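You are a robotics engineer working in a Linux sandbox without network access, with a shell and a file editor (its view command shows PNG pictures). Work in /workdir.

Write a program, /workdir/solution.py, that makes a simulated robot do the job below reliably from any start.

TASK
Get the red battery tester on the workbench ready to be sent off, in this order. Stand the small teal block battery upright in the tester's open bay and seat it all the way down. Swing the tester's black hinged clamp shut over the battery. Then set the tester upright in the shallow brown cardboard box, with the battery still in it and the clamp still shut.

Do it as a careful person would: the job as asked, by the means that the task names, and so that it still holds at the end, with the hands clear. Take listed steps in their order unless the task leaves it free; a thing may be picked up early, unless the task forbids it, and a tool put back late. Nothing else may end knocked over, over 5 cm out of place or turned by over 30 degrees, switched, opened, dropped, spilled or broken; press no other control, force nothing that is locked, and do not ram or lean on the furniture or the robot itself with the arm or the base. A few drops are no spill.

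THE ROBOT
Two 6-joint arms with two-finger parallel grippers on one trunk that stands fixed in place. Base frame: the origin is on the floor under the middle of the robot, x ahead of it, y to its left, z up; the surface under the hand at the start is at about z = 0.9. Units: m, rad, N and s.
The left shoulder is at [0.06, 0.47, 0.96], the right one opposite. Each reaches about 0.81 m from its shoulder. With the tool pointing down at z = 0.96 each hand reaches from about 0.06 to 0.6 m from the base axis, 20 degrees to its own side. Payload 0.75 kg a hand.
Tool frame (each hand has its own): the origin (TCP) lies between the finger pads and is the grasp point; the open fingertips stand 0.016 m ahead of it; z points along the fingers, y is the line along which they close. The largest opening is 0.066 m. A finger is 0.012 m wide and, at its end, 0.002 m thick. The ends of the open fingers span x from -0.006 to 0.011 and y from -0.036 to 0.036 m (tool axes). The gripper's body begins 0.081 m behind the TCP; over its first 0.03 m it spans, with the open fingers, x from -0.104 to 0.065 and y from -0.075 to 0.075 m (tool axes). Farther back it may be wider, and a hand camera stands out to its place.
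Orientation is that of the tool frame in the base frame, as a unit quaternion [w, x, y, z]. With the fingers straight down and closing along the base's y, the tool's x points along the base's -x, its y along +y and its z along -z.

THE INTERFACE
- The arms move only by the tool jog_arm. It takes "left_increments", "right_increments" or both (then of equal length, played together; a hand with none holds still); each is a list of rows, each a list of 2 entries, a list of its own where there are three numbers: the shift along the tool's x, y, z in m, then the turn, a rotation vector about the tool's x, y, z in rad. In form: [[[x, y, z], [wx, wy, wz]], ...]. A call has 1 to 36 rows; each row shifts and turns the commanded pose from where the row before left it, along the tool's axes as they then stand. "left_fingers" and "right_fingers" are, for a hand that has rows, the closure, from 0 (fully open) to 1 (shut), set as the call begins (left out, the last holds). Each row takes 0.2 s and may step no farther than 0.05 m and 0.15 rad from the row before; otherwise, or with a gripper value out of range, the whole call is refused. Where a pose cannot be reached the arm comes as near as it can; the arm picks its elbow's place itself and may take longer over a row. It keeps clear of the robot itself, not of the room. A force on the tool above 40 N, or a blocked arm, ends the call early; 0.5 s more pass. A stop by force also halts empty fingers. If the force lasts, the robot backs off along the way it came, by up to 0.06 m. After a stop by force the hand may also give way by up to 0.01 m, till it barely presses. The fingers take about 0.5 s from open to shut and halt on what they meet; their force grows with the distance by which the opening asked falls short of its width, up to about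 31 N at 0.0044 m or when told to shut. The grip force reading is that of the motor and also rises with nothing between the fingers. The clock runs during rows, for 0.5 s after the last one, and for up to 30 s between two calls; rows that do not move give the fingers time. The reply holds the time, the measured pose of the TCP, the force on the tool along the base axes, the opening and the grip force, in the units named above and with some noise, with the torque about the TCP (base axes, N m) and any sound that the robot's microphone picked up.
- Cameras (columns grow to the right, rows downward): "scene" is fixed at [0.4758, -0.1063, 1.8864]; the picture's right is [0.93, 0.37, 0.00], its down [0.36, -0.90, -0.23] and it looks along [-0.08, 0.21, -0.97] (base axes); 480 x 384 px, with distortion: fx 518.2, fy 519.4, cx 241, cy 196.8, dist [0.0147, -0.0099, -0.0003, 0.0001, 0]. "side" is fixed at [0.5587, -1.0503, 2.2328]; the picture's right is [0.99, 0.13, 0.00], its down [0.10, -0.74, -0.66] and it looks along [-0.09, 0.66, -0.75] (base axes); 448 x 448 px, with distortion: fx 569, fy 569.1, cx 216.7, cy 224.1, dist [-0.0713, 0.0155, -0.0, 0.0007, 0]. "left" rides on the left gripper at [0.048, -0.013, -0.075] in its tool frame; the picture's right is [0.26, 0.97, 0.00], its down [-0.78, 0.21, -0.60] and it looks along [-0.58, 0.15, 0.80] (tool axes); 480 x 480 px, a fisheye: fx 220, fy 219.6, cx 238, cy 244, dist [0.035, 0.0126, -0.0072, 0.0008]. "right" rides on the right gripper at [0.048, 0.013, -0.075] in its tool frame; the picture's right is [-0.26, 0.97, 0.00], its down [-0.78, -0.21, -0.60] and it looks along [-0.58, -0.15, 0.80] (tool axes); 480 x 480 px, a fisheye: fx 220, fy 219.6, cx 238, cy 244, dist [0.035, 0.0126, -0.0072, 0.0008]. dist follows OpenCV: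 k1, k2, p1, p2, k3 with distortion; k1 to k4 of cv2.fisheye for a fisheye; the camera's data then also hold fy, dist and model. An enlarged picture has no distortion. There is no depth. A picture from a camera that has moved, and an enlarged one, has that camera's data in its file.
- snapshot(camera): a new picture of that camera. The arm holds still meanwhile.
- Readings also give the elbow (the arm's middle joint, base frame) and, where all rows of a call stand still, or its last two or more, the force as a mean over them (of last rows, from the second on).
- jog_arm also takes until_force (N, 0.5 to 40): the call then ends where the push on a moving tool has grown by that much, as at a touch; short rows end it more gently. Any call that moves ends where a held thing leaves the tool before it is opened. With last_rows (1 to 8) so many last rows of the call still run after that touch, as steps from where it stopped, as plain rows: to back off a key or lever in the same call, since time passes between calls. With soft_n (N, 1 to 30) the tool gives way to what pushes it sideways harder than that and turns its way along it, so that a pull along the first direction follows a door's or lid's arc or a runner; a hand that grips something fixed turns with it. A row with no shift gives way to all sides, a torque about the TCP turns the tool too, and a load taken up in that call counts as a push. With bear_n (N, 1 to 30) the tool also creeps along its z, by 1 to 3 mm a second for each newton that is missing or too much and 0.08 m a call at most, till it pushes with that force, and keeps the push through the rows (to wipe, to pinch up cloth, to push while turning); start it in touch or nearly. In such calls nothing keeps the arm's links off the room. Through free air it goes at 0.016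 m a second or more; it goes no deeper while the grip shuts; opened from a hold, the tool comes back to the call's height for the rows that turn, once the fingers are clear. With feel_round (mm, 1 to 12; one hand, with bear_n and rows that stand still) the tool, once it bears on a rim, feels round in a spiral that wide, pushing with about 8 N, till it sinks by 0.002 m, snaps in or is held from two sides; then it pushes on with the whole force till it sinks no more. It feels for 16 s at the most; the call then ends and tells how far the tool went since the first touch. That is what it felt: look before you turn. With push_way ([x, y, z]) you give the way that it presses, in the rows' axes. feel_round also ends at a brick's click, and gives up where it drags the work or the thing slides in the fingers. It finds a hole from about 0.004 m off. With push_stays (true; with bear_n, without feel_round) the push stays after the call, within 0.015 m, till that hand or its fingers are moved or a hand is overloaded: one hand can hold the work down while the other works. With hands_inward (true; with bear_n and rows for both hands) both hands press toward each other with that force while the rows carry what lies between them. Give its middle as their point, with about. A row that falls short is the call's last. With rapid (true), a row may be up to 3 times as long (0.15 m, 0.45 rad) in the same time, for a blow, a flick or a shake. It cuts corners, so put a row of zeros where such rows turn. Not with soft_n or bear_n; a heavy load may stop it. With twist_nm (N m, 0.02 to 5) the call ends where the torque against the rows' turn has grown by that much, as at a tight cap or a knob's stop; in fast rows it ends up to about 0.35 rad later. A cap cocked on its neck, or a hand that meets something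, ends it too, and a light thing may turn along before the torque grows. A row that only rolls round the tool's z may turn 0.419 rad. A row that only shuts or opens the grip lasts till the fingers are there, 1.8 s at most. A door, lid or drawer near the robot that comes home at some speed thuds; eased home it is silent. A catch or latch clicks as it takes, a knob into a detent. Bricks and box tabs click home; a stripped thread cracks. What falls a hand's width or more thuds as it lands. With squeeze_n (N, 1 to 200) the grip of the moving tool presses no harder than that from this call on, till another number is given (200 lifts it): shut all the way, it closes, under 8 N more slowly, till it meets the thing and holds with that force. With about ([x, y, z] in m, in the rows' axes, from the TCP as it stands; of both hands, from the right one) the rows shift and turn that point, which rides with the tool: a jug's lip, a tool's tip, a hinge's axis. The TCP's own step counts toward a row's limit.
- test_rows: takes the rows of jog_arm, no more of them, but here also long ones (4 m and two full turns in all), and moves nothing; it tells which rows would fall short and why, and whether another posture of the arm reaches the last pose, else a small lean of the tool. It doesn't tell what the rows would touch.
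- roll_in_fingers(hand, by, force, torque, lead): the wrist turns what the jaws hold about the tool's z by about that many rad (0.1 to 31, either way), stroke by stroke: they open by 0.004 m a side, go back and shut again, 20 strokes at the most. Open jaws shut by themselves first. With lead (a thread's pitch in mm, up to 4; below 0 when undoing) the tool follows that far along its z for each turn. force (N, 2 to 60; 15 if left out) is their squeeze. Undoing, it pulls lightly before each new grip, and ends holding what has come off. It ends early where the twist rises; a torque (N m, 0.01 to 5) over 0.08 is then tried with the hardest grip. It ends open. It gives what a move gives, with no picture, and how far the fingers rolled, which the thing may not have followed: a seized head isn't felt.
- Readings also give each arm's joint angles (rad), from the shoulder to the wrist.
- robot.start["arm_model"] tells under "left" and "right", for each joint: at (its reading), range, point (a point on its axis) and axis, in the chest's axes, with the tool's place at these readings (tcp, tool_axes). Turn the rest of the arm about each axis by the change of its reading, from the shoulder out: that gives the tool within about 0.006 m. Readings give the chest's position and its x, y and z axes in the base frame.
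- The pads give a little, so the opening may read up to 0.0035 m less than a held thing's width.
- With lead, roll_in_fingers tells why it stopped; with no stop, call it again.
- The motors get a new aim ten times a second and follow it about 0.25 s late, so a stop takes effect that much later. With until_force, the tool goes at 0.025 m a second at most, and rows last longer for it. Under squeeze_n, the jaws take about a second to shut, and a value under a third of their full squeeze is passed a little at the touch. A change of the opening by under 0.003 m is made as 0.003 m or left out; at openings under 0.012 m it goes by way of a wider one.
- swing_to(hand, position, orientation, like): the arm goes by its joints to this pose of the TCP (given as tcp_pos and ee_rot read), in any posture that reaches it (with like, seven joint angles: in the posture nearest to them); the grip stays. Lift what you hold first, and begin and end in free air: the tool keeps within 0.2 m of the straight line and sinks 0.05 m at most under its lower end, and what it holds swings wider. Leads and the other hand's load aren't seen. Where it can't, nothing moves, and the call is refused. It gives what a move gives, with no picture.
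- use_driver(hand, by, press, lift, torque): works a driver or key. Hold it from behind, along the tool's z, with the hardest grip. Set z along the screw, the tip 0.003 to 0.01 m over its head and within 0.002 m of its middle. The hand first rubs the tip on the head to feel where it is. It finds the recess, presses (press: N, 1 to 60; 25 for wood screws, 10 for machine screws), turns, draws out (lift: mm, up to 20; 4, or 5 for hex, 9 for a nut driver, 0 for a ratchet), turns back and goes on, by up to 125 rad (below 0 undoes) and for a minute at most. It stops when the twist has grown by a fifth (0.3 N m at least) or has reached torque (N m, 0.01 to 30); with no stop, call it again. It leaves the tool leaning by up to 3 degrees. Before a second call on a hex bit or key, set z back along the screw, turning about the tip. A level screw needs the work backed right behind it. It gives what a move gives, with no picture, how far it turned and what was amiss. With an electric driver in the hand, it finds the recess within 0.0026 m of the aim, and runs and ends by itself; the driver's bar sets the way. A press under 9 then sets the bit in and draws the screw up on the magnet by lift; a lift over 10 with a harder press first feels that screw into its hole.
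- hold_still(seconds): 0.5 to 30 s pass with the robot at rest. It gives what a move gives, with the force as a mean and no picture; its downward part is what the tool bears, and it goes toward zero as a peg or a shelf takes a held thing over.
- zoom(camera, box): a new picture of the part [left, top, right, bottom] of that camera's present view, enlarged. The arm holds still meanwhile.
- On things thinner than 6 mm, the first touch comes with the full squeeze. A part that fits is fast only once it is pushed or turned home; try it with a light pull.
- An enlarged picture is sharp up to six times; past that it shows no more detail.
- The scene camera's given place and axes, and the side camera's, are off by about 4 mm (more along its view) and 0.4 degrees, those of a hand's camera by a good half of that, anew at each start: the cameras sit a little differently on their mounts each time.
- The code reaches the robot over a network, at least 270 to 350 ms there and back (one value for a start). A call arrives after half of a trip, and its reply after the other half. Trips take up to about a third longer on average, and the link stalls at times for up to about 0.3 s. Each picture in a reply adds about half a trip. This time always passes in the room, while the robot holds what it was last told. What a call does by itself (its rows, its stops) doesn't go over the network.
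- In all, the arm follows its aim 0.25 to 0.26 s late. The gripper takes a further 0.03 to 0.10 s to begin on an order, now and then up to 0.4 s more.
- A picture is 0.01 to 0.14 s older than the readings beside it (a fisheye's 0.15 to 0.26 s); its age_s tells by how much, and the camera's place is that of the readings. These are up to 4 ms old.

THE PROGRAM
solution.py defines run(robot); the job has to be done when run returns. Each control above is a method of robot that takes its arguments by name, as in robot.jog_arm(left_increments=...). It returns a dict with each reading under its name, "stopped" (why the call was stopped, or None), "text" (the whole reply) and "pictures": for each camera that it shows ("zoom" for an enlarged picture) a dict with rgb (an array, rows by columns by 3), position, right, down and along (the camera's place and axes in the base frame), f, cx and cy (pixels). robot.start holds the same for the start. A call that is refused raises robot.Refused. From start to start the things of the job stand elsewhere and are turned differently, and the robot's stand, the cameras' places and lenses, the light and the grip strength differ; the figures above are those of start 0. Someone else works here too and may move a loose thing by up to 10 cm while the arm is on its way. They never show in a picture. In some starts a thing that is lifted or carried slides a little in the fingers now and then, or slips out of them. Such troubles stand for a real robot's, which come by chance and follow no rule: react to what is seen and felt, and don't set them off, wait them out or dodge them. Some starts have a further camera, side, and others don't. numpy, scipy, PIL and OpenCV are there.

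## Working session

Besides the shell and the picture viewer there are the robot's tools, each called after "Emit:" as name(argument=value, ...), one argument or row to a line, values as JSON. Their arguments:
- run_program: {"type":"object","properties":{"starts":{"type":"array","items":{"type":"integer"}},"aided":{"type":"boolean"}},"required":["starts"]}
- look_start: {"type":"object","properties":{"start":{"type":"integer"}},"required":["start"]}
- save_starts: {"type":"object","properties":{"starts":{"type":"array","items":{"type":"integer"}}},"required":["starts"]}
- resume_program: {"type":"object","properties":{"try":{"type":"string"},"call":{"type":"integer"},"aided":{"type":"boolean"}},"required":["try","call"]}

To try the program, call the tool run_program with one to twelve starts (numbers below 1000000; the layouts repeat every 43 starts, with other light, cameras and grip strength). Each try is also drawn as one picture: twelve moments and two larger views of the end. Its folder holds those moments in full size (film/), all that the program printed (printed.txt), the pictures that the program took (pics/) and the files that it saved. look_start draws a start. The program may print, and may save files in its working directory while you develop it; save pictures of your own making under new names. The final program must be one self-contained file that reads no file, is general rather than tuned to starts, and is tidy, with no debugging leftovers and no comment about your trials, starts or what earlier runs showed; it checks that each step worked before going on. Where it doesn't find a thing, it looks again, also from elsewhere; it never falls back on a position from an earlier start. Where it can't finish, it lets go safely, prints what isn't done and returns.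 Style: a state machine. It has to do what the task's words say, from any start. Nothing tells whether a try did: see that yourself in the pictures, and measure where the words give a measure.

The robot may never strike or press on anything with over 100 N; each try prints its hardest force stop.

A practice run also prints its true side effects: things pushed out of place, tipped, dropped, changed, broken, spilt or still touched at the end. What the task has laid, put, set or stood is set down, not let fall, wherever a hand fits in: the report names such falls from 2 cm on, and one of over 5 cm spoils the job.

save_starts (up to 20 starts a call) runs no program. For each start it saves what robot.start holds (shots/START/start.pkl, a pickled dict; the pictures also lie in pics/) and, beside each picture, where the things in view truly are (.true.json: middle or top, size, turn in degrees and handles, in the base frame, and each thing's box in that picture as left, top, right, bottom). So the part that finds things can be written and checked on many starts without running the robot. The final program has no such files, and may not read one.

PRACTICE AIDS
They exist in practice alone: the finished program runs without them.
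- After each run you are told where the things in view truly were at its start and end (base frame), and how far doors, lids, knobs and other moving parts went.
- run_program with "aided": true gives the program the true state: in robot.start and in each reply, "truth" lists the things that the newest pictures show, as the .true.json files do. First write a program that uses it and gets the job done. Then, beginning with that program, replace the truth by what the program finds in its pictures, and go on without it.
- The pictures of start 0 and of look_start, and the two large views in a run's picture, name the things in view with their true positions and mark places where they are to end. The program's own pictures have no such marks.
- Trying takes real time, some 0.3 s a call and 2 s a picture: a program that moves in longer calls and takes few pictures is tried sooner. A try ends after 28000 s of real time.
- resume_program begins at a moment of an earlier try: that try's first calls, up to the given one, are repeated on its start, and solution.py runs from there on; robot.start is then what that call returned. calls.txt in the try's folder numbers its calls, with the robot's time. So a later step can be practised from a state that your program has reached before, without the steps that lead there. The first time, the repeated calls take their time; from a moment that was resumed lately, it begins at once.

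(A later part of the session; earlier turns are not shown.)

```bash
cd /workdir; cat src/d_plan.py
```

```text
# ---------------------------------------------------------------- keeping clear

def skin(cuboid, spacing):
    """Points spread over a cuboid's surface."""
    axes = [np.linspace(low, high, int((high - low) / spacing) + 2) for low, high in cuboid.T]
    points = np.stack(np.meshgrid(*axes), -1).reshape(-1, 3)
    return points[(np.isclose(points, cuboid[0]) | np.isclose(points, cuboid[1])).any(1)]


GRIPPER_BLOCKS = [block(-22, 24, -76, 76, -103, -75), block(24, 65, -27, 1, -94, -71),
                  block(-114, -50, -24, 24, -142, -95), block(-40, 32, -40, 40, -135, -86),
                  block(-33, 33, -33, 33, -230, -135)]
GRIPPER_BODY = np.vstack([skin(part, spacing * MM) for part, spacing in zip(GRIPPER_BLOCKS, (16, 14, 18, 25, 40))])
BENCH_TOP = (pose(EYE, (0.6, 0, BENCH)), block(-400, 400, -900, 900, -100, 0))
HOPELESS = 50.0
LIFT, CARRY = 0.015, 0.088


@functools.lru_cache(maxsize=None)
def gripper_points(opening):
    slices = finger_slices(opening)
    slices = np.concatenate([slices, (slices[:, :, :2] + slices[:, :, 2:]) / 2], 2)
    between = [slices[:, :-1] * (1 - share) + slices[:, 1:] * share for share in (0, 1 / 3, 2 / 3)]
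    return np.vstack([np.reshape(between, (-1, 3)), GRIPPER_BODY])


def skin_of(solids):
    return np.vstack([apply(T, skin(cuboid, 16 * MM)) for T, cuboid in solids])


def battery_showing(eye, clamp):
    """The points of a seated battery that show from this place in the tester's frame."""
    solids = tester_solids(HERE, clamp) + [(HERE, grown(BATTERY, -0.3 * MM) + SEAT)]
    return unhidden(skin(BATTERY, 3 * MM) + SEAT, eye, solids)


def clearance(poses, points, solids, most=0.06):
    """For each pose, the least distance of the points that it carries from the solids; negative inside."""
    poses = np.reshape(poses, (-1, 4, 4))
    least, extent = np.full(len(poses), most), np.linalg.norm(points, axis=1).max()
    for T, cuboid in solids:
        local, half = shifted(inverse(T), -cuboid.mean(0)) @ poses, (cuboid[1] - cuboid[0]) / 2
        near = np.linalg.norm(np.maximum(abs(local[:, :3, 3]) - half, 0), axis=1) < extent + least
        beyond = abs(local[near, :3, :3] @ points.T + local[near, :3, 3:]) - half[:, None]
        gaps = np.sqrt((np.maximum(beyond, 0) ** 2).sum(1)) + np.minimum(beyond.max(1), 0)
        least[near] = np.minimum(least[near], gaps.min(1))
    return least


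def shortfall_cost(have, wanted, least):
    return (np.maximum(wanted - have, 0) / (10 * MM)) ** 2 + HOPELESS * (have < least)


# ---------------------------------------------------------------- ways to do each step

def tip_at(point, heading, tilt):
    """The tool's pose with its fingertips at the point."""
    axes = tool_axes(heading, tilt)
    return pose(axes, point - axes @ TIP)


def backed(T, distance):
    return shifted(T, -distance * T[:3, 2])


class Way:
    """One way to do a step: the tool's poses in the frame of the thing it works on, and its cost."""

    def __init__(self, poses, opening, cost, width=0.0):
        self.poses, self.opening, self.cost, self.width = np.array(poses), opening, cost, width

    @property
    def on_collar(self):
        return self.width > 35 * MM

    @property
    def deep(self):
        """Whether a thing that is gripped in this way can slide a good bit without being lost."""
        return 10 * MM < self.width < 35 * MM

    def gap(self, frame, solids):
        return clearance(frame @ self.poses, gripper_points(self.opening), solids).min()


def grip_way(grip, opening, cost, width):
    return Way([backed(grip, 0.05), backed(grip, 0.022), grip], opening, cost, width)


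def views(point, distance, cost_of):
    """Ways to look at a point; cost_of rates the heading and the tilt."""
    return [Way([tip_at(point, heading, tilt) @ pose(EYE, (-0.018, 0, -distance))], WIDEST, cost_of(heading, tilt))
            for heading in np.arange(0, 360, 20) * DEG for tilt in np.array([5, 20, 35, 50]) * DEG]


def clear_of_clamp(ways, clamp):
    """The ways that keep off the clamp at this angle and off the button; those that come close cost more."""
    kept = []
    for way in ways:
        gap = way.gap(HERE, clamp_solids(clamp))
        if gap > 3 * MM and way.gap(HERE, [(HERE, BUTTON)]) > 4 * MM:
            way.cost += max(8 * MM - gap, 0) / (3 * MM)
            kept.append(way)
    return kept


def tester_grips(clamp):
    """Grips across the post from behind, across the bay's collar, or across the collar and the post.

    On the post the fingers lean far back, since steeper ones would shut on the clamp's rear edge. The collar is
    low, so that a tester that slides in the fingers is soon lost from it.
    """
    post = np.array([34, 43, 46.5]) * MM
    ways = [grip_way(tip_at(post, -90 * DEG, tilt * DEG), 46 * MM, abs(tilt - 51) / 8, 24 * MM)
            for tilt in (47, 50, 53, 56)]
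    for (x, y, heading, cost), tilt in itertools.product(
            ((34, 20, 90, 0.5), (34, 23, -90, 0.8), (33, 29, 0, 1.5), (34, 29, 180, 1.7)), np.arange(0, 56, 5) * DEG):
        grip = tip_at(np.array([x, y, 34 + 6 * np.sin(tilt)]) * MM, heading * DEG, tilt)
        ways.append(grip_way(grip, 56 * MM if heading % 180 else 53 * MM, cost + (tilt / (50 * DEG)) ** 2, 40.5 * MM))
    return clear_of_clamp(ways, clamp)


def wall_grips(clamp):
    """Grips on a wall of the empty bay, for a tester that stands too close to something for any other."""
    front = [(34 + way * (tilt - 19) / 3, 11, 90 - 90 * way, tilt) for way in (1, -1) for tilt in range(25, 46, 5)]
    sides = [(x, 25 + tilt / 6, 90, tilt) for x in (16, 52) for tilt in range(10, 26, 5)]
    grips = [tip_at(np.array([x, y, 35 + 6 * np.sin(tilt * DEG)]) * MM, heading * DEG, tilt * DEG)
             for x, y, heading, tilt in front + sides]
    return clear_of_clamp([grip_way(grip, 20 * MM, 8.0, 4.2 * MM) for grip in grips], clamp)


def battery_grip(heading, tilt, depth=23 * MM):
    """A grip in the battery's frame; a heading along its y takes it by the narrow faces."""
    grip = tip_at(np.array([0, 0, BATTERY[1, 2] - depth]) + rot_z(heading)[:, 0] * 2 * MM * np.sin(tilt), heading, tilt)
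    width = 2 * abs(grip[:3, 1]) @ BATTERY[1]
    return grip_way(grip, round(width + 24 * MM, 3), 0.0, width)


def insertion_way(grip, width, cost=0.0):
    """Brings the battery, held with this grip, over the bay and down into it, and draws back."""
    seated = shifted(grip, SEAT)
    above = shifted(seated, 0.03 * UP)
    front = shifted(above, np.cross(grip[:3, 1], UP) * -0.03 + 0.018 * UP)
    return Way([front, above, seated, backed(seated, 0.045)], round(width + 8 * MM, 3), cost, width)


def insertions():
    ways = []
    for heading, tilts, depth, cost in ((90, range(15, 51, 5), 24.5, 0.0), (0, range(30, 51, 5), 13, 7.0),
                                        (180, range(30, 51, 5), 13, 7.5)):
        for tilt in np.array(tilts) * DEG:
            take = battery_grip(heading * DEG, tilt, depth * MM)
            ways.append(insertion_way(take.poses[-1], take.width, cost + ((tilt - 25 * DEG) / (20 * DEG)) ** 2))
            ways[-1].take = take
    return ways


def clamp_pushes():
    """Ways to lay the inside of one open finger behind the clamp and draw it along its arc."""
    ways = []
    for side, skew, tilt in itertools.product((1, -1), np.arange(-40, 41, 20) * DEG, np.arange(15, 61, 15) * DEG):
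        axes = tool_axes(np.arctan2(np.sin(skew), side * np.cos(skew)), tilt)
        pad = TIP + [0, side * WIDEST / 2, -12 * MM]
        lead = 4 * MM + 9 * MM * abs(np.tan(skew))
        spots = [apply(clamp_frame(angle * DEG), [0, -50 * MM, 0]) + [0, lead + extra * MM, 0]
                 for angle, extra in ((115, 20), (115, 0), (100, 0), (85, 0), (70, 0), (55, 0), (42, 0))]
        poses = [pose(axes, spot - axes @ pad) for spot in spots]
        way = Way([backed(poses[0], 0.05)] + poses + [backed(poses[-1], 0.05)], WIDEST,
                  (skew / (35 * DEG)) ** 2 + (tilt / (40 * DEG) - 1) ** 2 + (tilt > 50 * DEG))
        if (Way(way.poses[:2], WIDEST, 0).gap(HERE, tester_solids(HERE, CLAMP_OPEN)) > 5 * MM
                and way.gap(HERE, tester_solids(HERE, 0.0)) > 8 * MM):
            ways.append(way)
    return ways


def clamp_pulls(clamp):
    """Ways to pinch the clamp's tab where it stands at this angle and draw it open."""
    ways, pad = [], TIP - 7 * MM * UP
    spots = [apply(clamp_frame(angle), [0, -55 * MM, -MM]) for angle in np.linspace(clamp, CLAMP_OPEN, 8)]
    for heading, tilt in ((90, 0), (90, 15), (90, 30), (90, 45), (-90, 0), (-90, 10)):
        axes = tool_axes(heading * DEG, tilt * DEG)
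        poses = [pose(axes, spot - axes @ pad) for spot in spots]
        ways.append(Way([backed(poses[0], 0.05), backed(poses[0], 0.022), *poses, backed(poses[-1], 0.03)], 44 * MM,
                        (tilt / 30 - 1) ** 2))
    return ways


# ---------------------------------------------------------------- planning

class Scene:
    """What is known of the things on the bench."""

    def __init__(self):
        self.tester = self.battery = self.box = None
        self.clamp, self.loaded = CLAMP_OPEN, False
        self.others = []

    @property
    def shut(self):
        return self.clamp < 9 * DEG

    @property
    def barred(self):
        """Whether the clamp stands in the battery's way."""
        return not self.loaded and self.clamp < 85 * DEG

    def in_box(self, points, margin=0.0):
        return self.box is not None and (abs(apply(inverse(self.box), points)[..., :2]) < BOX[1, :2] - margin).all()

    def floor_under(self, T):
        return BENCH + BOX_FLOOR * self.in_box(T[:3, 3])

    def floors_near(self, T):
        """The heights above the bench at which the battery may rest about here."""
        spot = (inverse(self.tester) @ T)[:2, 3]
        tops = [self.tester[2, 3] + part[1, 2] for part in (CASE, COLLAR)
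                if (abs(spot - part.mean(0)[:2]) < np.ptp(part, axis=0)[:2] / 2 + 0.025).all()]
        return np.array([self.floor_under(T)] + tops) - BENCH

    @property
    def battery_on_tester(self):
        return not self.loaded and apply(self.battery, BATTERY.mean(0))[2] > self.tester[2, 3] + CASE[1, 2]

    def shape(self, name, T=HERE):
        if name == "battery":
            return [(T, BATTERY)]
        return tester_solids(T, self.clamp) + [(T, BATTERY + SEAT)] * self.loaded

    def solids(self, *leave_out):
        solids = self.others + ([] if self.box is None else box_solids(self.box))
        for name, T in (("tester", self.tester), ("battery", None if self.loaded else self.battery)):
            if T is not None and name not in leave_out:
                solids = solids + self.shape(name, T)
        return solids


class Planner:
    """Chooses among the ways by what the arm reaches and what stands about."""

    def __init__(self, hand, scene):
        self.hand, self.scene = hand, scene
        self.least_gap, self.least_room = 6 * MM, 9 * MM
        self.insertions, self.pushes = insertions(), clamp_pushes()
        self.shut_grips = tester_grips(0.0)
        self.battery_grips = [battery_grip(heading * DEG, tilt * DEG)
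                              for heading in (0, 90, 180, 270) for tilt in range(-130, 131, 10)]
        self.open_views = views(np.array([15, 20, 45]) * MM, 0.145,
                                lambda heading, tilt: 1 - np.sin(heading) + (tilt / 0.5 - 1) ** 2)
        self.shut_views = views(np.array([15, 10, 45]) * MM, 0.145,
                                lambda heading, tilt: 3 * np.sin(heading) ** 2 + (tilt / 0.3 - 2) ** 2)
        self.battery_views = views(np.zeros(3), 0.12, lambda heading, tilt: (wrap(heading) / 1.5) ** 2 + tilt)
        self.top_views = views(np.zeros(3), 0.06, lambda heading, tilt: wrap(heading) ** 2 + tilt)
        self.box_views = views(np.zeros(3), 0.36, lambda heading, tilt: wrap(heading) ** 2 + (tilt / 0.6 - 1) ** 2)

    def pose_costs(self, poses):
        """The cost of tool poses by the arm's reach and by how low the gripper's body comes."""
        body = np.vstack([corners(part) for part in GRIPPER_BLOCKS[:3]])
        lowest = (poses[..., 2, :3] @ body.T).min(-1) + poses[..., 2, 3] - BENCH
        awkward = (poses[..., 2, 2] > -np.cos(62 * DEG)) | (abs(poses[..., 2, 1]) > 0.3)
        return (shortfall_cost(self.hand.room(poses), 30 * MM, self.least_room)
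                + shortfall_cost(lowest, 35 * MM, 10 * MM) + 2 * HOPELESS * awkward)

    def gap_cost(self, way, frame, solids):
        return shortfall_cost(way.gap(frame, solids), 24 * MM, self.least_gap)

    def costs(self, ways, frames):
        """For each frame and way, its cost without regard to what stands about."""
        poses = np.reshape(frames, (-1, 1, 1, 4, 4)) @ np.array([way.poses for way in ways])
        return self.pose_costs(poses).max(-1) + [way.cost for way in ways]

    def full_costs(self, ways, frame, solids):
        return self.costs(ways, frame)[0] + [self.gap_cost(way, frame, solids) for way in ways]

    def best(self, ways, frame, solids, extra=0.0):
        """The cheapest way, with its cost."""
        costs = self.costs(ways, frame)[0] + extra
        choice, least = None, np.inf
        for index in np.argsort(costs):
            if costs[index] >= least:
                break
            cost = costs[index] + self.gap_cost(ways[index], frame, solids)
            if cost < least:
                choice, least = ways[index], cost
        return choice, least

    def facing(self, point):
        """A frame at the point with its x pointing away from the shoulder."""
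        return pose(rot_z(self.hand.reach.bearing(point)), point)

    def resting_place(self, way):
        """The best place in the box for the tester when it is held in this way, with its cost."""
        box, yaws = self.scene.box, np.arange(0, 360, 10) * DEG
        spots, costs = [], []
        for yaw, margins in itertools.product(yaws, itertools.product((0.016, 0.025, 0.04, 0.06), repeat=2)):
            room = BOX[1, :2] - BOX_WALL - abs(rot_z(yaw)[:2, :2]) @ CASE[1, :2] - margins
            T = flat_pose(0, 0, yaw, BOX_FLOOR)
            spots += [shifted(T, [*(room * signs), 0]) for signs in itertools.product((-1, 1), repeat=2)]
            costs += [sum((max(0.04 - margin, 0) / 0.018) ** 2 for margin in margins)] * 4
        spots = box @ np.array(spots)
        raised = np.array([way.poses[0], way.poses[-1], shifted(way.poses[-1], CARRY * UP)])
        costs = costs + self.pose_costs(spots[:, None] @ raised).max(-1)
        choice, least, solids = None, np.inf, box_solids(box) + self.scene.others
        for index in np.argsort(costs)[:100]:
            if costs[index] >= least:
                break
            cost = costs[index] + self.gap_cost(way, spots[index], solids)
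            if cost < least:
                choice, least = spots[index], cost
        return choice, least

    def shifting_grips(self):
        return tester_grips(self.scene.clamp) + ([] if self.scene.loaded else wall_grips(self.scene.clamp))

    def boxing_costs(self):
        """The lift over the box's wall is worth turning the tester for the surer grip, once its clamp is shut."""
        risk = 20 if self.scene.shut else 2.5
        return np.array([self.resting_place(way)[1] + risk * (not way.deep) for way in self.shut_grips])

    def taking_costs(self):
        return self.full_costs([way.take for way in self.insertions], self.scene.battery, self.scene.solids("battery"))

    def tester_steps(self):
        """For each step still to be done on the tester, its ways and what each of them entails elsewhere."""
        if self.scene.barred:
            return [(clamp_pulls(self.scene.clamp), 0.0)]
        steps = [(self.shut_grips, self.boxing_costs())]
        if not self.scene.shut:
            steps.append((self.pushes, 0.0))
        if not self.scene.loaded:
            steps.append((self.insertions, np.minimum(self.taking_costs(), 4.0)))
        return steps

    def battery_steps(self):
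        inserting = self.full_costs(self.insertions, self.scene.tester, self.scene.solids("tester", "battery"))
        return [([way.take for way in self.insertions], inserting - inserting.min())]

    def raising_steps(self):
        """A lying battery is stood up with a grip that suits it both lying and standing."""
        spots = [self.facing(self.scene.battery[:3, 3] * [1, 1, 0] + BENCH * UP) @ pose(rot_z(yaw))
                 for yaw in np.arange(0, 360, 15) * DEG]
        return [(self.battery_grips, self.costs(self.battery_grips, spots).min(0))]

    def outlook(self, name, steps, place):
        """The cost of these steps when the thing stands at this place, and of getting at the battery then."""
        scene = self.scene
        cost = sum(self.best(ways, place, scene.solids(name), extra)[1] for ways, extra in steps)
        if name == "tester" and not scene.loaded:
            solids = scene.solids("tester", "battery") + scene.shape(name, place)
            cost += self.best(self.battery_grips, scene.battery, solids)[1]
        return cost

    def shift(self, name, grips, steps, rest, limit):
        """The best way to put a thing elsewhere on the bench before these steps: grip and place, or None."""
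        now, solids = getattr(self.scene, name), self.scene.solids(name)
        taking = self.full_costs(grips, now, solids)
        grips, taking = [way for way, cost in zip(grips, taking) if cost < HOPELESS], taking[taking < HOPELESS]
        places = np.array([flat_pose(now[0, 3] + dx, now[1, 3] + dy, yaw) @ rest
                           for yaw in np.arange(0, 360, 15) * DEG
                           for dx, dy in itertools.product(np.arange(-6, 7) * 0.03, repeat=2)])
        points = skin_of(self.scene.shape(name))
        places = places[on_bench(*places[:, :2, 3].T, 0.11) & (self.hand.reach.distance(places[:, :3, 3]) < 0.62)]
        places = places[np.array([not self.scene.in_box(T[:3, 3]) for T in places], bool)]
        costs = shortfall_cost(clearance(places, points, solids), 35 * MM, 12 * MM)
        places, costs = places[costs < HOPELESS], costs[costs < HOPELESS]
        if not grips or not len(places):
            return None
        turns = np.arccos(np.clip((np.trace(now[:3, :3].T @ places[:, :3, :3], 0, 1, 2) - 1) / 2, -1, 1))
        costs += np.linalg.norm(places[:, :3, 3] - now[:3, 3], axis=1) / 0.15 + (turns / 2) ** 2
        putting = (self.costs(grips, places) + taking).min(1)
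        rough = costs + np.where(putting < HOPELESS, putting, np.inf)
        rough += sum((self.costs(ways, places) + extra).min(1) for ways, extra in steps)
        choice = None
        for index in np.argsort(rough)[:60]:
            if rough[index] >= limit:
                break
            grip, own = self.best(grips, places[index], solids, taking)
            cost = own + costs[index] + self.outlook(name, steps, places[index])
            if cost < limit and name == "tester":
                cost += (2 if grip.deep else 10) * self.is_blocked(grip, now, places[index], points, solids)
            if own < HOPELESS and cost < limit:
                choice, limit = (grip, places[index]), cost
        return choice

    def is_blocked(self, grip, start, end, points, solids):
        """Whether a thing with these points would have to be lifted over something between two places."""
        tool = self.hand.reach.path(*(shifted(T @ grip.poses[-1], LIFT * UP) for T in (start, end)), 0.02, 0.25)
        points = np.vstack([apply(inverse(grip.poses[-1]), points), gripper_points(grip.width)])
        return clearance(tool, points, solids).min() < 10 * MM

    def retreat(self):
        """A pose a little back and up from the hand's, as far as the arm reaches."""
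        start = self.hand.pose
        ends = np.array([shifted(backed(start, back), rise * UP) for back, rise in
                         ((0.05, 0.01), (0.035, 0.02), (0.035, 0.005), (0.02, 0.02), (0.0, 0.03), (0.0, 0.0))])
        return ends[np.argmax(np.minimum(self.hand.room(ends), 8 * MM))]

    def route_options(self, start, goal, points):
        """Straight on, up and over, and round the side."""
        reach = self.hand.reach

        def over(T, height, pull=0.0):
            rise = max(BENCH + height - apply(T, points)[:, 2].min(), 0)
            return shifted(T, rise * UP - min(pull, rise) * rot_z(reach.bearing(T[:3, 3]))[:, 0])

        yield [goal]
        for height, pull in itertools.product((LIFT, 0.03, 0.05, CARRY + 0.005, 0.13, 0.175), (0, 0.03, 0.08)):
            yield [over(start, height, pull), over(goal, height, pull), goal]
        for height, pull in itertools.product((0.11, 0.175), (0, 0.05)):
            yield [backed(start, 0.05), over(backed(start, 0.05), height, pull), over(goal, height, pull), goal]
        for height in (LIFT, 0.03, 0.06, CARRY + 0.005):
            between = reach.path(over(start, height), over(goal, height), 0.01, 0.05)
            for way, distance in itertools.product(np.arange(8) * np.pi / 4, (0.06, 0.13)):
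                aside = over(shifted(between[len(between) // 2], distance * rot_z(way)[:, 0]), height)
                yield [over(start, height), aside, over(goal, height), goal]

    def route(self, goal, points, solids, height_cost=0.0):
        """Poses through which the hand, with these points riding on it, gets to the goal most safely."""
        start, choice, least = self.hand.pose, None, HOPELESS
        for vias in self.route_options(start, goal, points):
            poses = [start]
            for T in vias:
                poses += self.hand.reach.path(poses[-1], T, 0.015, 0.12)
            poses = np.array(poses)
            along = np.r_[0, np.cumsum(np.linalg.norm(np.diff(poses[:, :3, 3], axis=0), axis=1))]
            rooms = self.hand.room(poses)
            at_ends = min(rooms[0], rooms[-1])
            cost = 4 * shortfall_cost(rooms, min(at_ends, 25 * MM), min(at_ends, 4 * MM) - MM).max()
            cost += along[-1] / 0.2 + height_cost * (poses[:, 2, 3].max() - max(start[2, 3], goal[2, 3]))
            if cost < least:
                gaps = clearance(poses, points, solids)
                wanted = np.minimum(25 * MM, np.minimum(gaps[0] + 0.4 * along, gaps[-1] + 0.4 * (along[-1] - along)))
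                cost += 4 * shortfall_cost(gaps, wanted, np.minimum(wanted - 8 * MM, 3 * MM)).max()
            if cost < least:
                choice, least = vias, cost
        if choice is None:
            raise Trouble("no clear way for the hand")
        return choice
```

```bash
cd /workdir; grep -v '^   \.' runs/035_start2033/dbg.txt | cut -c1-200 | grep -E '^(==|!!!| take| put|   marked|   find_obs|   search_box)' | head -50; cat dev/p1.py; cat dev/common.py
```

```text
== CLEAR_RIGHT_ARM TNone BNone cl115 loadedFalse dq[0 0 0 0 0 0] off[0 0 0]
== SURVEY TNone BNone cl115 loadedFalse dq[0 0 0 0 0 0] off[0 0 0]
   search_box (552,-48,0.0 y0 l0.0) 0.33
   search_box (552,-55,0.0 y0 l0.0) 0.36
   marked_way_round (442,241,4.9 y117 l0.6) 0.88
   find_obstacles [644 462 92 78 60] [768 413 13 3 48] [620 438 60 54 96] [622 422 38 54 132]
!!! FORCED turn
== SHIFT T(635,188,0.0 y143 l0.0) B(442,241,0.0 y117 l0.0) cl115 loadedFalse dq[-0 -0 -0 1 1 1] off[0 0 0]
 take battery h-90t50
 put (436,249,8.1 y165 l90.0)
   marked_way_round (437,250,7.9 y165 l90.0) 1.06
!!! FORCED turn
== SHIFT T(635,188,0.0 y143 l0.0) B(437,250,8.1 y165 l90.0) cl115 loadedFalse dq[-0 -0 -0 1 1 1] off[0 0 -4]
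 take battery h90t-120
 put (437,250,49.3 y180 l180.0)
   marked_way_round (439,251,48.8 y180 l179.8) 0.00
   marked_way_round (438,250,50.3 y1 l179.4) 0.00
   marked_way_round (440,251,45.9 y-177 l179.2) 0.09
== DECIDE T(635,188,0.0 y143 l0.0) B(440,251,44.5 y-177 l180.0) cl115 loadedFalse dq[-0 -0 -0 1 1 1] off[0 0 -4]
== SHIFT T(635,188,0.0 y143 l0.0) B(440,251,44.5 y-177 l180.0) cl115 loadedFalse dq[-0 -0 -0 1 1 1] off[0 0 -4]
 take tester h180t45
 put (485,338,0.0 y135 l0.0)
== INSPECT T(485,338,0.0 y135 l0.0) B(440,251,44.5 y-177 l180.0) cl115 loadedFalse dq[0 -0 0 1 1 1] off[0 0 -0]
== DECIDE T(481,336,0.0 y135 l0.0) B(440,251,44.5 y-177 l180.0) cl115 loadedFalse dq[0 -0 0 1 1 0] off[0 0 -0]
!!! the battery is hard to get at
== LET_GO T(481,336,0.0 y135 l0.0) B(440,251,44.5 y-177 l180.0) cl115 loadedFalse dq[0 -0 0 1 1 0] off[0 0 -0]
== SURVEY T(481,336,0.0 y135 l0.0) B(440,251,44.5 y-177 l180.0) cl115 loadedFalse dq[0 -0 0 1 1 0] off[0 0 -0]
   search_box (552,-55,0.0 y0 l0.0) 0.30
   search_box (552,-55,0.0 y0 l0.0) 0.34
   marked_way_round (443,245,52.1 y2 l180.0) 0.00
   marked_way_round (444,245,46.9 y-180 l178.8) 0.66
   find_obstacles [636 448 84 68 60] [757 462 47 37 60] [632 438 72 58 96] [732 441 24 18 96] [622 420 40 54 132] [580 436 8 12 120]
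   find_obstacles [676 446 62 124 60] [654 438 99 49 96] [574 458 10 14 84] [584 414 10 16 132] [636 430 30 40 132] [574 434 6 6 120]
== DECIDE T(490,335,0.0 y136 l0.0) B(444,245,44.5 y-180 l180.0) cl115 loadedFalse dq[-0 -0 -0 1 1 1] off[6 -5 0]
== TAKE_BATTERY T(490,335,0.0 y136 l0.0) B(444,245,44.5 y-180 l180.0) cl115 loadedFalse dq[-0 -0 -0 1 1 1] off[6 -5 0]
!!! no way to do the step from here
== LET_GO T(490,335,0.0 y136 l0.0) B(444,245,44.5 y-180 l180.0) cl115 loadedFalse dq[-0 -0 -0 1 1 1] off[6 -5 0]
== SURVEY T(490,335,0.0 y136 l0.0) B(444,245,44.5 y-180 l180.0) cl115 loadedFalse dq[-0 -0 -0 1 1 1] off[6 -5 0]
   search_box (555,-55,0.0 y0 l0.0) 0.33
   search_box (555,-55,0.0 y0 l0.0) 0.37
   marked_way_round (447,245,49.1 y-178 l179.9) 0.27
   marked_way_round (445,246,51.9 y1 l180.0) 0.00
   marked_way_round (447,245,49.1 y-180 l179.4) 0.40
   find_obstacles [671 456 125 70 60] [662 440 102 48 96] [622 432 32 54 132]
   find_obstacles [672 447 63 121 60] [693 459 53 48 96] [627 458 26 25 96] [652 415 13 26 96] [580 452 20 20 96] [572 413 22 13 96] [573 410 7 5 132] [707 460 18 49 132] [661 466 26 23 132] [662 424 
== DECIDE T(492,335,0.0 y136 l0.0) B(447,245,44.5 y-180 l180.0) cl115 loadedFalse dq[-1 0 -0 1 1 1] off[5 -6 0]
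== TAKE_BATTERY T(492,335,0.0 y136 l0.0) B(447,245,44.5 y-180 l180.0) cl115 loadedFalse dq[-1 0 -0 1 1 1] off[5 -6 0]
!!! no way to do the step from here
== LET_GO T(492,335,0.0 y136 l0.0) B(447,245,44.5 y-180 l180.0) cl115 loadedFalse dq[-1 0 -0 1 1 1] off[5 -6 0]
== SURVEY T(492,335,0.0 y136 l0.0) B(447,245,44.5 y-180 l180.0) cl115 loadedFalse dq[-1 0 -0 1 1 1] off[5 -6 0]
from common import *
class FakeRobot:
    def __init__(s,st): s.start=st
def setup(s):
    st,T=shot(s);H=Hand(FakeRobot(st));S=Scene();S.tester=tpose(T['battery tester']);S.battery=tpose(T['block battery']);S.box=tpose(T['ornament box_top'])
    b=T.get('pool water tester read button');px,py=(b['centre'][0]+.063,b['centre'][1]) if b else (.6,.4)
    S.others=[(flat_pose(px,py,0),block(-94,94,-54,54,0,54)),(flat_pose(px,py,0),block(0,80,-35,35,0,88)),(flat_pose(px+.08,py-.12,0),block(-18,18,-18,18,0,66))]
    return H,S
def nm(w):
    if w is None:return '--'
    T=w.poses[-1];return f"h{np.arctan2(-T[0,1],T[1,1])/DEG:.0f}t{np.arctan2(-T[2,0],-T[2,2])/DEG:.0f}"+'P'*int(w.width==24*MM)
def pl(T):return f"({T[0,3]:.2f},{T[1,3]:.2f},{yaw_of(T)/DEG:.0f})"
if __name__=='__main__':
  P=None
  for s in (map(int,sys.argv[1:]) if sys.argv[1:] else range(43)):
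    H,S=setup(s);t0=time.time()
    if P is None:
        P=Planner(H,S)
        for k in('pushes','shut_grips'):print(k,' '.join(nm(w) for w in getattr(P,k)))
    P.hand,P.scene=H,S;o=f"{s} {pl(S.tester)}"
    for k in range(3):
        steps=P.tester_steps();c=P.outlook('tester',steps,S.tester)
        sh=P.shift('tester',P.shifting_grips(),steps,HERE,c-3) if c>6 else None
        if sh is None:break
        S.tester=sh[1];o+=f" {c:.0f} SHIFT {nm(sh[0])} {pl(sh[1])}"
    for k in range(2):
        steps=P.battery_steps();c=P.outlook('battery',steps,S.battery)
        sh=P.shift('battery',P.battery_grips,steps,HERE,c-3) if c>6 else None
        if sh is None:break
        S.battery=sh[1];o+=f" {c:.0f} BAT {nm(sh[0])}"
    i,ci=P.best(P.insertions,S.tester,S.solids('tester','battery'),P.taking_costs())
    p,cp=P.best(P.pushes,S.tester,S.solids('tester','battery'))
    S.loaded=True;S.clamp=0.0
    for k in range(3):
        steps=P.tester_steps();c=P.outlook('tester',steps,S.tester)
        sh=P.shift('tester',P.shut_grips,steps,HERE,c-3) if c>6 else None
        if sh is None:break
        S.tester=sh[1];o+=f" | {c:.0f} TURN {nm(sh[0])} {pl(sh[1])}"
    l,cl=P.best(P.shut_grips,S.tester,S.solids('tester','battery'),P.boxing_costs())
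    print(o,f"ins {nm(i)} {ci:.1f} push {nm(p)} {cp:.1f} lift {nm(l)} {cl:.1f} {time.time()-t0:.0f}s")
import sys,pickle,glob,json,time,os
for _f in sorted(glob.glob('/workdir/src/[a-e]_*.py')): exec(compile(open(_f).read(),_f,'exec'))
from PIL import Image
np.set_printoptions(precision=4,suppress=True,linewidth=170)
def meas(r,side='left'):
    q=r[side+'_ee_rot'];return pose(Rotation.from_quat([*q[1:],q[0]]).as_matrix(),r[side+'_tcp_pos'])
def truth(r): return {t['name']+('_top' if 'top' in t else ''):t for t in r['truth']}
def shot(s):
    T={}
    for f in glob.glob(f'/workdir/shots/{s}/pics/*.true.json'):
        for t in json.load(open(f))['things']: T[t['name']+('_top' if 'top' in t else '')]=t
    return pickle.load(open(f'/workdir/shots/{s}/start.pkl','rb')),T
def tpose(t): return flat_pose(*(t.get('centre') or t['top'])[:2],t['yaw']*DEG)
def handpic(data,r,side='left'):
    p=Picture(data);p.cover_fingers(inverse(meas(r,side))@p.place,r[side+'_opening']);return p
def overlay(pic,pts=(),sc=1,mask=True,text=''):
    im=pic.rgb.copy()
    if mask: im[pic.clear==0]=im[pic.clear==0]*.7+[0,0,70]
    im=cv2.resize(np.clip(im,0,255).astype(np.uint8),None,fx=sc,fy=sc,interpolation=cv2.INTER_CUBIC)
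    for P in pts:
        for u in pic.project(P):
            if np.all(abs(u)<5000): cv2.circle(im,tuple(np.round((u+.5)*sc-.5).astype(int).tolist()),1,(255,255,0),-1)
    cv2.putText(im,text,(3,14),0,.5,(255,255,255));return im
def grid(ims,cols,out='/workdir/pics/a.png',size=None):
    if size: ims=[cv2.resize(i,(size,int(size*i.shape[0]/i.shape[1])),interpolation=cv2.INTER_AREA) for i in ims]
    w=max(i.shape[1] for i in ims);h=max(i.shape[0] for i in ims);M=Image.new('RGB',(w*cols,h*((len(ims)+cols-1)//cols)))
    for k,i in enumerate(ims): M.paste(Image.fromarray(i),(w*(k%cols),h*(k//cols)))
    M.save(out)
def loadpic(f):
    d=json.load(open(f.replace('.png','.json')));d=d.get('camera',d) if isinstance(d.get('camera'),dict) else d;d['rgb']=np.array(Image.open(f).convert('RGB'));return Picture(d)
def wire(im,pic,T,cub,sc=1,col=(0,255,255)):
    C=corners(cub);U=(pic.project(apply(T,C))+.5)*sc-.5
    for i in range(8):
        for j in range(i):
            if bin(i^j).count('1')==1:cv2.line(im,tuple(np.round(U[i]*16).astype(int).tolist()),tuple(np.round(U[j]*16).astype(int).tolist()),col,1,cv2.LINE_AA,4)
def logpic(l):
    p=Picture(l['pic']);p.place=l['place'];p.cover_fingers(l['mount'],l['opening']);return p
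def unsnap(d):
    p=Picture(d['pic']);p.place=d['place'];p.clear=np.unpackbits(d['clear'])[:p.clear.size].reshape(p.clear.shape);p.on_hand=d['on_hand'];p.n=d['n'];p.data=d['pic'];p.truth=d['truth'];return p
def log(run): return pickle.load(open(f'/workdir/runs/{run}/log.pkl','rb'))
```

```bash
cd /workdir; cat src/a_geom.py src/c_arm.py
```

```text
"""Seats the block battery in the tester, shuts the clamp over it and sets the tester in the box.

The left hand does the work. Shapes of the things are fitted to the edges in the cameras' pictures, a planner
picks grips and routes that the arm reaches and that keep clear, and the state machine (Job) checks each step by
sight. After any trouble it lets go safely, surveys the bench anew and goes on from what it finds.
"""

import contextlib
import enum
import functools
import itertools

import cv2
import numpy as np
from scipy.ndimage import map_coordinates
from scipy.optimize import least_squares
from scipy.spatial.transform import Rotation

MM = 1e-3
DEG = np.pi / 180
EYE = np.eye(3)
UP = EYE[2]
HERE = np.eye(4)
BENCH = 0.9


# ---------------------------------------------------------------- geometry

def rot(vector):
    return Rotation.from_rotvec(vector).as_matrix()


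def rot_vector(matrix):
    return Rotation.from_matrix(matrix).as_rotvec()


def rot_about(axis, angle):
    return rot(np.multiply.outer(angle, EYE[axis]))


def rot_z(angle):
    return rot_about(2, angle)


def pose(matrix=EYE, point=(0, 0, 0)):
    out = np.tile(HERE, np.shape(matrix)[:-2] + (1, 1))
    out[..., :3, :3], out[..., :3, 3] = matrix, point
    return out


def flat_pose(x, y, yaw, z=BENCH):
    return pose(rot_z(yaw), (x, y, z))


def inverse(T):
    return pose(T[:3, :3].T, -T[:3, :3].T @ T[:3, 3])


def apply(T, points):
    return np.asarray(points, float) @ T[:3, :3].T + T[:3, 3]


def shifted(T, vector):
    return pose(T[..., :3, :3], T[..., :3, 3] + vector)


def yaw_of(T):
    return np.arctan2(T[..., 1, 0], T[..., 0, 0])


def lean_of(T):
    return np.arccos(np.clip(T[2, 2], -1, 1))


def wrap(angle, period=2 * np.pi):
    return (angle + period / 2) % period - period / 2


def unit(vectors):
    return vectors / (np.linalg.norm(vectors, axis=-1, keepdims=True) + 1e-12)


def dot(a, b):
    return (a * b).sum(-1)


def gap_between(A, B):
    """Distance and angle between two poses."""
    return np.linalg.norm(A[:3, 3] - B[:3, 3]), np.linalg.norm(rot_vector(A[:3, :3].T @ B[:3, :3]))


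def block(x0, x1, y0, y1, z0, z1):
    """A cuboid, given in millimetres, as its lowest and highest corner."""
    return np.array([[x0, y0, z0], [x1, y1, z1]]) * MM


def corners(cuboid):
    return np.array(list(itertools.product(*cuboid.T)))


def grown(cuboid, margin):
    return cuboid + np.array([[-margin], [margin]])


def tool_axes(heading, tilt):
    """Fingers down, leaning by tilt towards heading; the hand camera looks that way too."""
    return rot_z(heading) @ rot([0, -tilt, 0]) @ np.diag([-1.0, 1.0, -1.0])


# ---------------------------------------------------------------- shapes
# Tester frame: origin under the middle of the case, y towards the clamp's post.
# Battery frame: origin under its foot. In both, the plus mark lies towards x.
# A solid is a pose together with a cuboid.

CASE = block(-60, 60, -50, 50, 0, 30)
COLLAR = block(13.8, 54.2, 8.9, 41.1, 30, 43.5)
BAY = block(18, 50, 13, 37, 30, 43.5)
POST = block(22, 46, 43.1, 50, 28, 78.8)
DISPLAY = block(-51.8, 3.6, 8.9, 35.3, 30, 30.6)
BUTTON = block(24, 44, -32, -12, 34.5, 40.5)
LAMPS = [block(-45.4, -34.6, -27.6, -16.8, 30, 30), block(-23.4, -12.6, -27.6, -16.8, 30, 30)]
SEAT = np.array([34, 25, 30]) * MM
HINGE = np.array([34, 53, 85]) * MM
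CLAMP_OPEN = 115 * DEG
CLAMP_PLATE = block(-15.5, 15.5, -41, -1.5, -3.5, -0.4)
CLAMP_TAB = block(-9, 9, -62, -38, -5.5, 3)
CLAMP_CONTACTS = block(-13, 13, -36, -20, -4, -3.5)
BATTERY = block(-12.8, 12.8, -8.1, 8.1, 0, 44.5)
PLUS_LABEL = block(4, 10.5, -8.7, 8.7, 37, 43.5)
TERMINALS = [block(3.2, 9.4, -3.1, 3.1, 44.5, 49.3), block(-10.3, -2.1, -4.1, 4.1, 44.5, 49.3)]
BATTERY_RESTS = [HERE, pose(rot([np.pi / 2, 0, 0]), (0, BATTERY[1, 2] / 2, BATTERY[1, 1])),
                 pose(rot([0, np.pi / 2, 0]), (-BATTERY[1, 2] / 2, 0, BATTERY[1, 0]))]
BOX = block(-210, 210, -140, 140, 0, 60)
BOX_WALL, BOX_FLOOR = 3 * MM, 4 * MM
WIDEST = 66 * MM
TIP = np.array([3, 0, 16]) * MM
FINGER_SECTIONS = np.array([[16, -3, 9, 0, 2], [-9, -10, 16, 1, 12], [-34, -19, 22, 2, 23],
                            [-54, -25, 32, 3, 26], [-75, -19, 22, 4, 26]]) * MM
FINGER_OUTLINE = np.array([[14.3, 10.7, -9], [9.1, -0.1, 16.4], [-0.7, -0.4, 15.5], [-8.9, 1.6, -9]]) * MM


def levelled(T, height):
    """The battery's pose when it is laid on its lowest face at this height."""
    up = T[2, :3] * (abs(T[2, :3]) == abs(T[2, :3]).max())
    axes = rot(np.cross(T[:3, :3] @ unit(up), UP)) @ T[:3, :3]
    T = pose(axes, apply(T, BATTERY.mean(0)) - axes @ BATTERY.mean(0))
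    return shifted(T, (height - apply(T, corners(BATTERY))[:, 2].min()) * UP)


def clamp_frame(angle):
    return pose(rot([-angle, 0, 0]), HINGE)


def clamp_solids(angle, T=HERE):
    return [(T @ clamp_frame(angle), part) for part in (CLAMP_PLATE, CLAMP_TAB)]


def tester_solids(T, clamp):
    return [(T, part) for part in (CASE, COLLAR, POST, BUTTON)] + clamp_solids(clamp, T)


def walls(outer, inner):
    """The four walls between two cuboids."""
    found = []
    for axis, side in itertools.product((0, 1), (0, 1)):
        found.append(outer.copy())
        found[-1][1 - side, axis] = inner[side, axis]
    return found


def box_solids(T):
    return [(T, wall) for wall in walls(BOX, grown(BOX, -BOX_WALL))]


def finger_slices(opening):
    """The corners of the fingers' cross-sections in the tool frame: finger, section, corner."""
    return np.array([[[[x, side * (opening / 2 + y), z] for x in (x0, x1) for y in (y0, y1)]
                      for z, x0, x1, y0, y1 in FINGER_SECTIONS] for side in (-1, 1)])


# ---------------------------------------------------------------- the arm

class Trouble(Exception):
    """A step did not work."""


class Reach:
    """Closed-form joint angles of the left arm, elbow up, for telling what it reaches."""

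    def __init__(self, start):
        model = start["arm_model"]["left"]
        chest = pose(np.array(start["chest axes"], float).T, start["chest position"])
        self.shoulder, elbow, wrist, tcp = apply(chest, [model["point"][i] for i in (1, 3, 5)] + [model["tcp"]])
        self.upper, self.lower, self.hand = np.linalg.norm([elbow - self.shoulder, wrist - elbow, tcp - wrist], axis=1)
        used = [0, 1, 3, 4, 5, 6]
        self.limits = np.array(model["range"], float)[used]
        self.limits[3] = np.clip(self.limits[3], -1.6, 1.6)
        self.limits[4, 0] = 0.25
        self.zero = np.zeros(6)
        now = self.joints(chest @ pose(np.array(model["tool_axes"], float).T, model["tcp"]))[0]
        self.zero[1:3] = (np.array(model["at"], float)[used] - now)[1:3]

    def bearing(self, point):
        return np.arctan2(point[..., 1] - self.shoulder[1], point[..., 0] - self.shoulder[0])

    def distance(self, point):
        return np.linalg.norm(point[..., :2] - self.shoulder[:2], axis=-1)

    def joints(self, T):
        """Joint angles for one or many poses, and how much farther the wrist could go from the shoulder."""
        x, y, z, tcp = np.moveaxis(T[..., :3, :], -1, 0)
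        wrist = tcp - self.hand * z
        bearing, out, high = self.bearing(wrist), self.distance(wrist), wrist[..., 2] - self.shoulder[2]
        span, a, b = np.hypot(out, high), self.upper, self.lower
        bend = np.arccos(np.clip((span ** 2 - a ** 2 - b ** 2) / (2 * a * b), -1, 1))
        rise = np.arctan2(high, out) + np.arctan2(b * np.sin(bend), a + b * np.cos(bend))
        c, s = np.cos(bearing), np.sin(bearing)
        forearm = np.stack([c * np.cos(rise - bend), s * np.cos(rise - bend), np.sin(rise - bend)], -1)
        level, axis = np.stack([-s, c, 0 * c], -1), unit(np.cross(forearm, z))
        twist = np.arctan2(dot(np.cross(axis, level), forearm), dot(level, axis))
        pitch = np.arccos(np.clip(dot(forearm, z), -1, 1))
        roll = np.arctan2(-dot(axis, x), dot(axis, y))
        return np.stack([-bearing, -rise, bend, twist, pitch, roll], -1) + self.zero, a + b - span

    def tool(self, angles):
        """The tool's pose at one or many sets of joint angles."""
        swing, drop, bend, twist, pitch, roll = (angles - self.zero).T
        upper = rot_z(-swing) @ rot_about(1, drop)
        lower = upper @ rot_about(1, bend)
        axes = lower @ rot_about(0, -twist) @ rot_about(1, pitch + np.pi / 2) @ rot_z(-roll)
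        return pose(axes, self.shoulder + self.upper * upper[..., 0] + self.lower * lower[..., 0]
                    + self.hand * axes[..., 2])

    def stretch(self, angles):
        bend, a, b = np.maximum(angles[..., 2] - self.zero[2], 0), self.upper, self.lower
        return a + b - np.sqrt(a ** 2 + b ** 2 + 2 * a * b * np.cos(bend))

    def path(self, A, B, step, turn):
        """Poses on a straight line from A to B; the tool rolls the way round that its joint allows."""
        flip = np.diag([-1.0, 1.0, -1.0])
        ends = np.array([np.r_[T[:3, 3], Rotation.from_matrix(T[:3, :3] @ flip).as_euler("ZXY")] for T in (A, B)])
        roll = self.joints(B)[0][5] - self.joints(A)[0][5] + self.bearing(B[:3, 3]) - self.bearing(A[:3, 3])
        change = ends[1] - ends[0]
        change[3] = roll + wrap(change[3] - roll)
        count = int(max(np.linalg.norm(change[:3]) / step, np.linalg.norm(change[3:]) / turn)) + 1
        states = ends[0] + np.outer(np.arange(1, count + 1) / count, change)
        axes = Rotation.from_euler("ZXY", states[:, 3:]).as_matrix() @ flip
        return [pose(matrix, state[:3]) for matrix, state in zip(axes, states)]


class Calibration:
    """Estimates by how much the joints read wrong, from all that the hand's camera has shown of the tester.

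    The tester stands level at a known height, and in the same place throughout each of its stays. Two further
    unknowns shift the arm's frame onto that of the scene camera. What is left over at the newest sighting is
    kept as a small lean and rise.
    """

    SPREAD = np.r_[np.array([1.5, 1.5, 2, 3, 4, 4]) * DEG, 8 * MM, 8 * MM]
    NOISE = np.array([3.5 * MM, 3.5 * MM, 0.6 * DEG, 2 * MM, 0.7 * DEG, 0.7 * DEG])

    def __init__(self, reach):
        self.reach, self.errors = reach, np.zeros(8)
        self.lean, self.rise = EYE, 0.0
        self.stays, self.anchors = [[]], {}

    def modelled(self, angles, errors):
        return shifted(self.reach.tool(angles + errors[:6]), [*errors[6:], 0])

    def true_pose(self, reading):
        T = self.modelled(self.reach.joints(reading)[0], self.errors)
        return pose(self.lean @ T[:3, :3], T[:3, 3] + self.rise * UP)

    def read_angles(self, T):
        """What the joints read at one or many true poses, and how much farther the arm could then stretch."""
        angles, stretch = self.reach.joints(pose(self.lean.T @ T[..., :3, :3],
                                                 T[..., :3, 3] - [*self.errors[6:], self.rise]))
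        angles = angles - self.errors[:6]
        return angles, np.where(stretch > 0, self.reach.stretch(angles), stretch)

    def misses(self, errors):
        misses = [errors / self.SPREAD]
        for index, stay in enumerate(self.stays):
            if stay:
                angles, in_hand, floors = map(np.array, zip(*stay))
                T = self.modelled(angles, errors) @ in_hand
                first = self.anchors.get(index, T[0])
                spots = np.c_[T[:, :2, 3] - first[:2, 3], wrap(yaw_of(T) - yaw_of(first))]
                spots -= spots.mean(0) * (index not in self.anchors)
                misses.append((np.c_[spots, T[:, 2, 3] - floors, T[:, :2, 2]] / self.NOISE).ravel())
        return np.concatenate(misses)

    def begin_stay(self):
        self.stays.append([])

    def note(self, reading, in_hand, floor, anchor=None):
        """Takes in the tester's pose in the tool's frame, and perhaps the pose that the scene camera gives it."""
        angles, stay = self.reach.joints(reading)[0], self.stays[-1]
        if stay and abs(stay[-1][0] - angles).max() < 0.1:
            stay.pop()
        stay.append((angles, in_hand, floor))
        if anchor is not None:
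            self.anchors[len(self.stays) - 1] = anchor
        self.errors = least_squares(self.misses, self.errors, x_scale=self.SPREAD, loss="soft_l1", f_scale=1.5).x
        tool = self.modelled(angles, self.errors)
        self.lean = rot(np.cross(tool[:3, :3] @ in_hand[:3, 2], UP))
        self.rise = floor - tool[2, 3] - (self.lean @ tool[:3, :3] @ in_hand[:3, 3])[2]


class Hand:
    """The left hand. Its poses are true ones: the readings with the errors that its camera has shown."""

    SLACK = np.array([0.004, 0.035, 0.016, 0.003, 0.006, 0.004])

    def __init__(self, robot):
        self.robot, self.reply = robot, robot.start
        self.reach = Reach(robot.start)
        self.calibration = Calibration(self.reach)
        self.aim, self.side = self.reading, np.full(6, 0.5)
        self.lens = Picture(robot.start["pictures"]["left"])
        self.mount = fit_mount(self.lens, inverse(self.reading) @ self.lens.place, self.opening)

    @property
    def reading(self):
        w, x, y, z = self.reply["left_ee_rot"]
        return pose(Rotation.from_quat([x, y, z, w]).as_matrix(), self.reply["left_tcp_pos"])

    @property
    def pose(self):
        return self.calibration.true_pose(self.reading)

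    @property
    def opening(self):
        return self.reply["left_opening"]

    def room(self, T):
        """How much is left before a limit, in metres; a joint counts with 0.15 m for each radian."""
        angles, stretch = self.calibration.read_angles(T)
        spare = np.minimum(angles - self.reach.limits[:, 0], self.reach.limits[:, 1] - angles)
        return np.minimum(stretch, 0.15 * spare.min(-1))

    def update_place(self, picture):
        """Gives a picture of the hand's camera its place as it is now known."""
        picture.place = self.calibration.true_pose(picture.reading) @ self.mount
        return picture

    def play(self, aims, opening=None, **options):
        """Sends the commanded pose through these poses, given as the motors read them."""
        if opening is not None:
            options["left_fingers"] = float(np.clip(1 - opening / WIDEST, 0, 1))
        rows = []
        for T in aims:
            distance, angle = gap_between(self.aim, T)
            count = int(max(distance / 0.048, angle / 0.145)) + 1
            for part in self.reach.path(self.aim, T, distance / (count - 0.01), 1) if count > 1 else [T]:
                step, self.aim = inverse(self.aim) @ part, part
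                rows.append([step[:3, 3].tolist(), rot_vector(step[:3, :3]).tolist()])
        for first in range(0, len(rows), 36):
            self.reply = self.robot.jog_arm(left_increments=rows[first:first + 36], **options)
            if self.reply["stopped"] or "out of reach" in self.reply["text"]:
                reason = self.reply["stopped"] or "out of reach"
                self.regain_aim()
                raise Trouble(f"the arm stopped short ({reason})")

    def regain_aim(self):
        """A stop leaves the commanded pose unknown; a swing to where the hand already is sets it anew."""
        now, above = self.reply, shifted(self.reading, 6 * MM * UP)
        self.aim, self.side = self.reading, np.full(6, 0.5)
        with contextlib.suppress(self.robot.Refused):
            self.reply = self.robot.swing_to(hand="left", position=above[:3, 3].tolist(),
                                             orientation=list(now["left_ee_rot"]), like=list(now["left_joint angles"]))
            self.aim = above

    def move(self, *targets, step=0.03, opening=None, slack=SLACK):
        """Goes through the targets in straight lines and eases to a halt.

        Friction makes each joint trail its aim, so the aim jumps across that slack where a joint turns back.
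        """
        poses = [self.pose]
        for T in targets:
            poses += self.reach.path(poses[-1], T, step, 0.11)
        if gap_between(*poses[-2:])[0] > 6 * MM:
            last = self.reach.path(*poses[-2:], gap_between(*poses[-2:])[0] / 5.99, 1)
            poses[-1:] = last[2], last[4], last[-1]
        wanted, stretch = self.calibration.read_angles(np.array(poses))
        if stretch.min() < min(3 * MM, stretch[0] - MM):
            raise Trouble("the pose is out of the arm's reach")
        lead = self.reach.joints(self.aim)[0] - wanted[0] - self.side * slack
        aims = []
        for before, angles in zip(wanted, wanted[1:]):
            self.side = np.clip(self.side + (angles - before) / 0.004, 0, 1)
            aims.append(self.reach.tool(angles + lead + self.side * slack))
        self.play(aims, opening)

    def is_at(self, target, within, in_height=None):
        """Whether the hand is at the target; unless told otherwise it may be off twice as far in height."""
        miss = (self.pose - target)[:3, 3] / [within, within, in_height or 2 * within]
        return max(np.hypot(*miss[:2]), abs(miss[2])) < 1 and gap_between(self.pose, target)[1] < 1.2 * DEG + 5 * within

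    def settle(self, target, within=1.5 * MM, tries=5, in_height=None):
        """Corrects the hand's pose until it is at the target, more timidly after each overshoot."""
        slack = self.SLACK
        for _ in range(tries):
            if self.is_at(target, within, in_height):
                break
            miss = (self.pose - target)[:3, 3]
            self.move(target, step=0.01, slack=slack)
            if (self.pose - target)[:3, 3] @ miss < -0.6 * miss @ miss:
                slack = 0.7 * slack
        return self.is_at(target, 2 * within)

    def grip(self, opening):
        self.play([self.aim] * 4, opening)

    def squeeze(self, force):
        self.play([self.aim] * 8, 0.0, squeeze_n=force)

    def frame_around(self, points):
        """The part of the fisheye's view that holds these points, kept off its rim where it enlarges badly."""
        at = self.lens.project(apply(inverse(self.pose @ self.mount), points)) - self.lens.centre
        half = np.clip(np.ptp(at, axis=0).max() / 2 + 10, 45, 140)
        box = np.clip((at.min(0) + at.max(0)) / 2, -170, 170) + [[-half], [half]]
        far = abs(box).max(0)
        far *= min(1, 230 / np.linalg.norm(far))
        return (np.clip(box, -far, far) + self.lens.centre).astype(int).ravel().tolist()

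    def look(self, points=None):
        """A picture from the hand's camera: the whole view, or enlarged around these points."""
        if points is None:
            data = self.robot.snapshot(camera="left")["pictures"]["left"]
        else:
            data = self.robot.zoom(camera="left", box=self.frame_around(points))["pictures"]["zoom"]
        picture = Picture(data)
        picture.reading = self.reading
        picture.cover_fingers(self.mount, self.opening)
        return self.update_place(picture)
```

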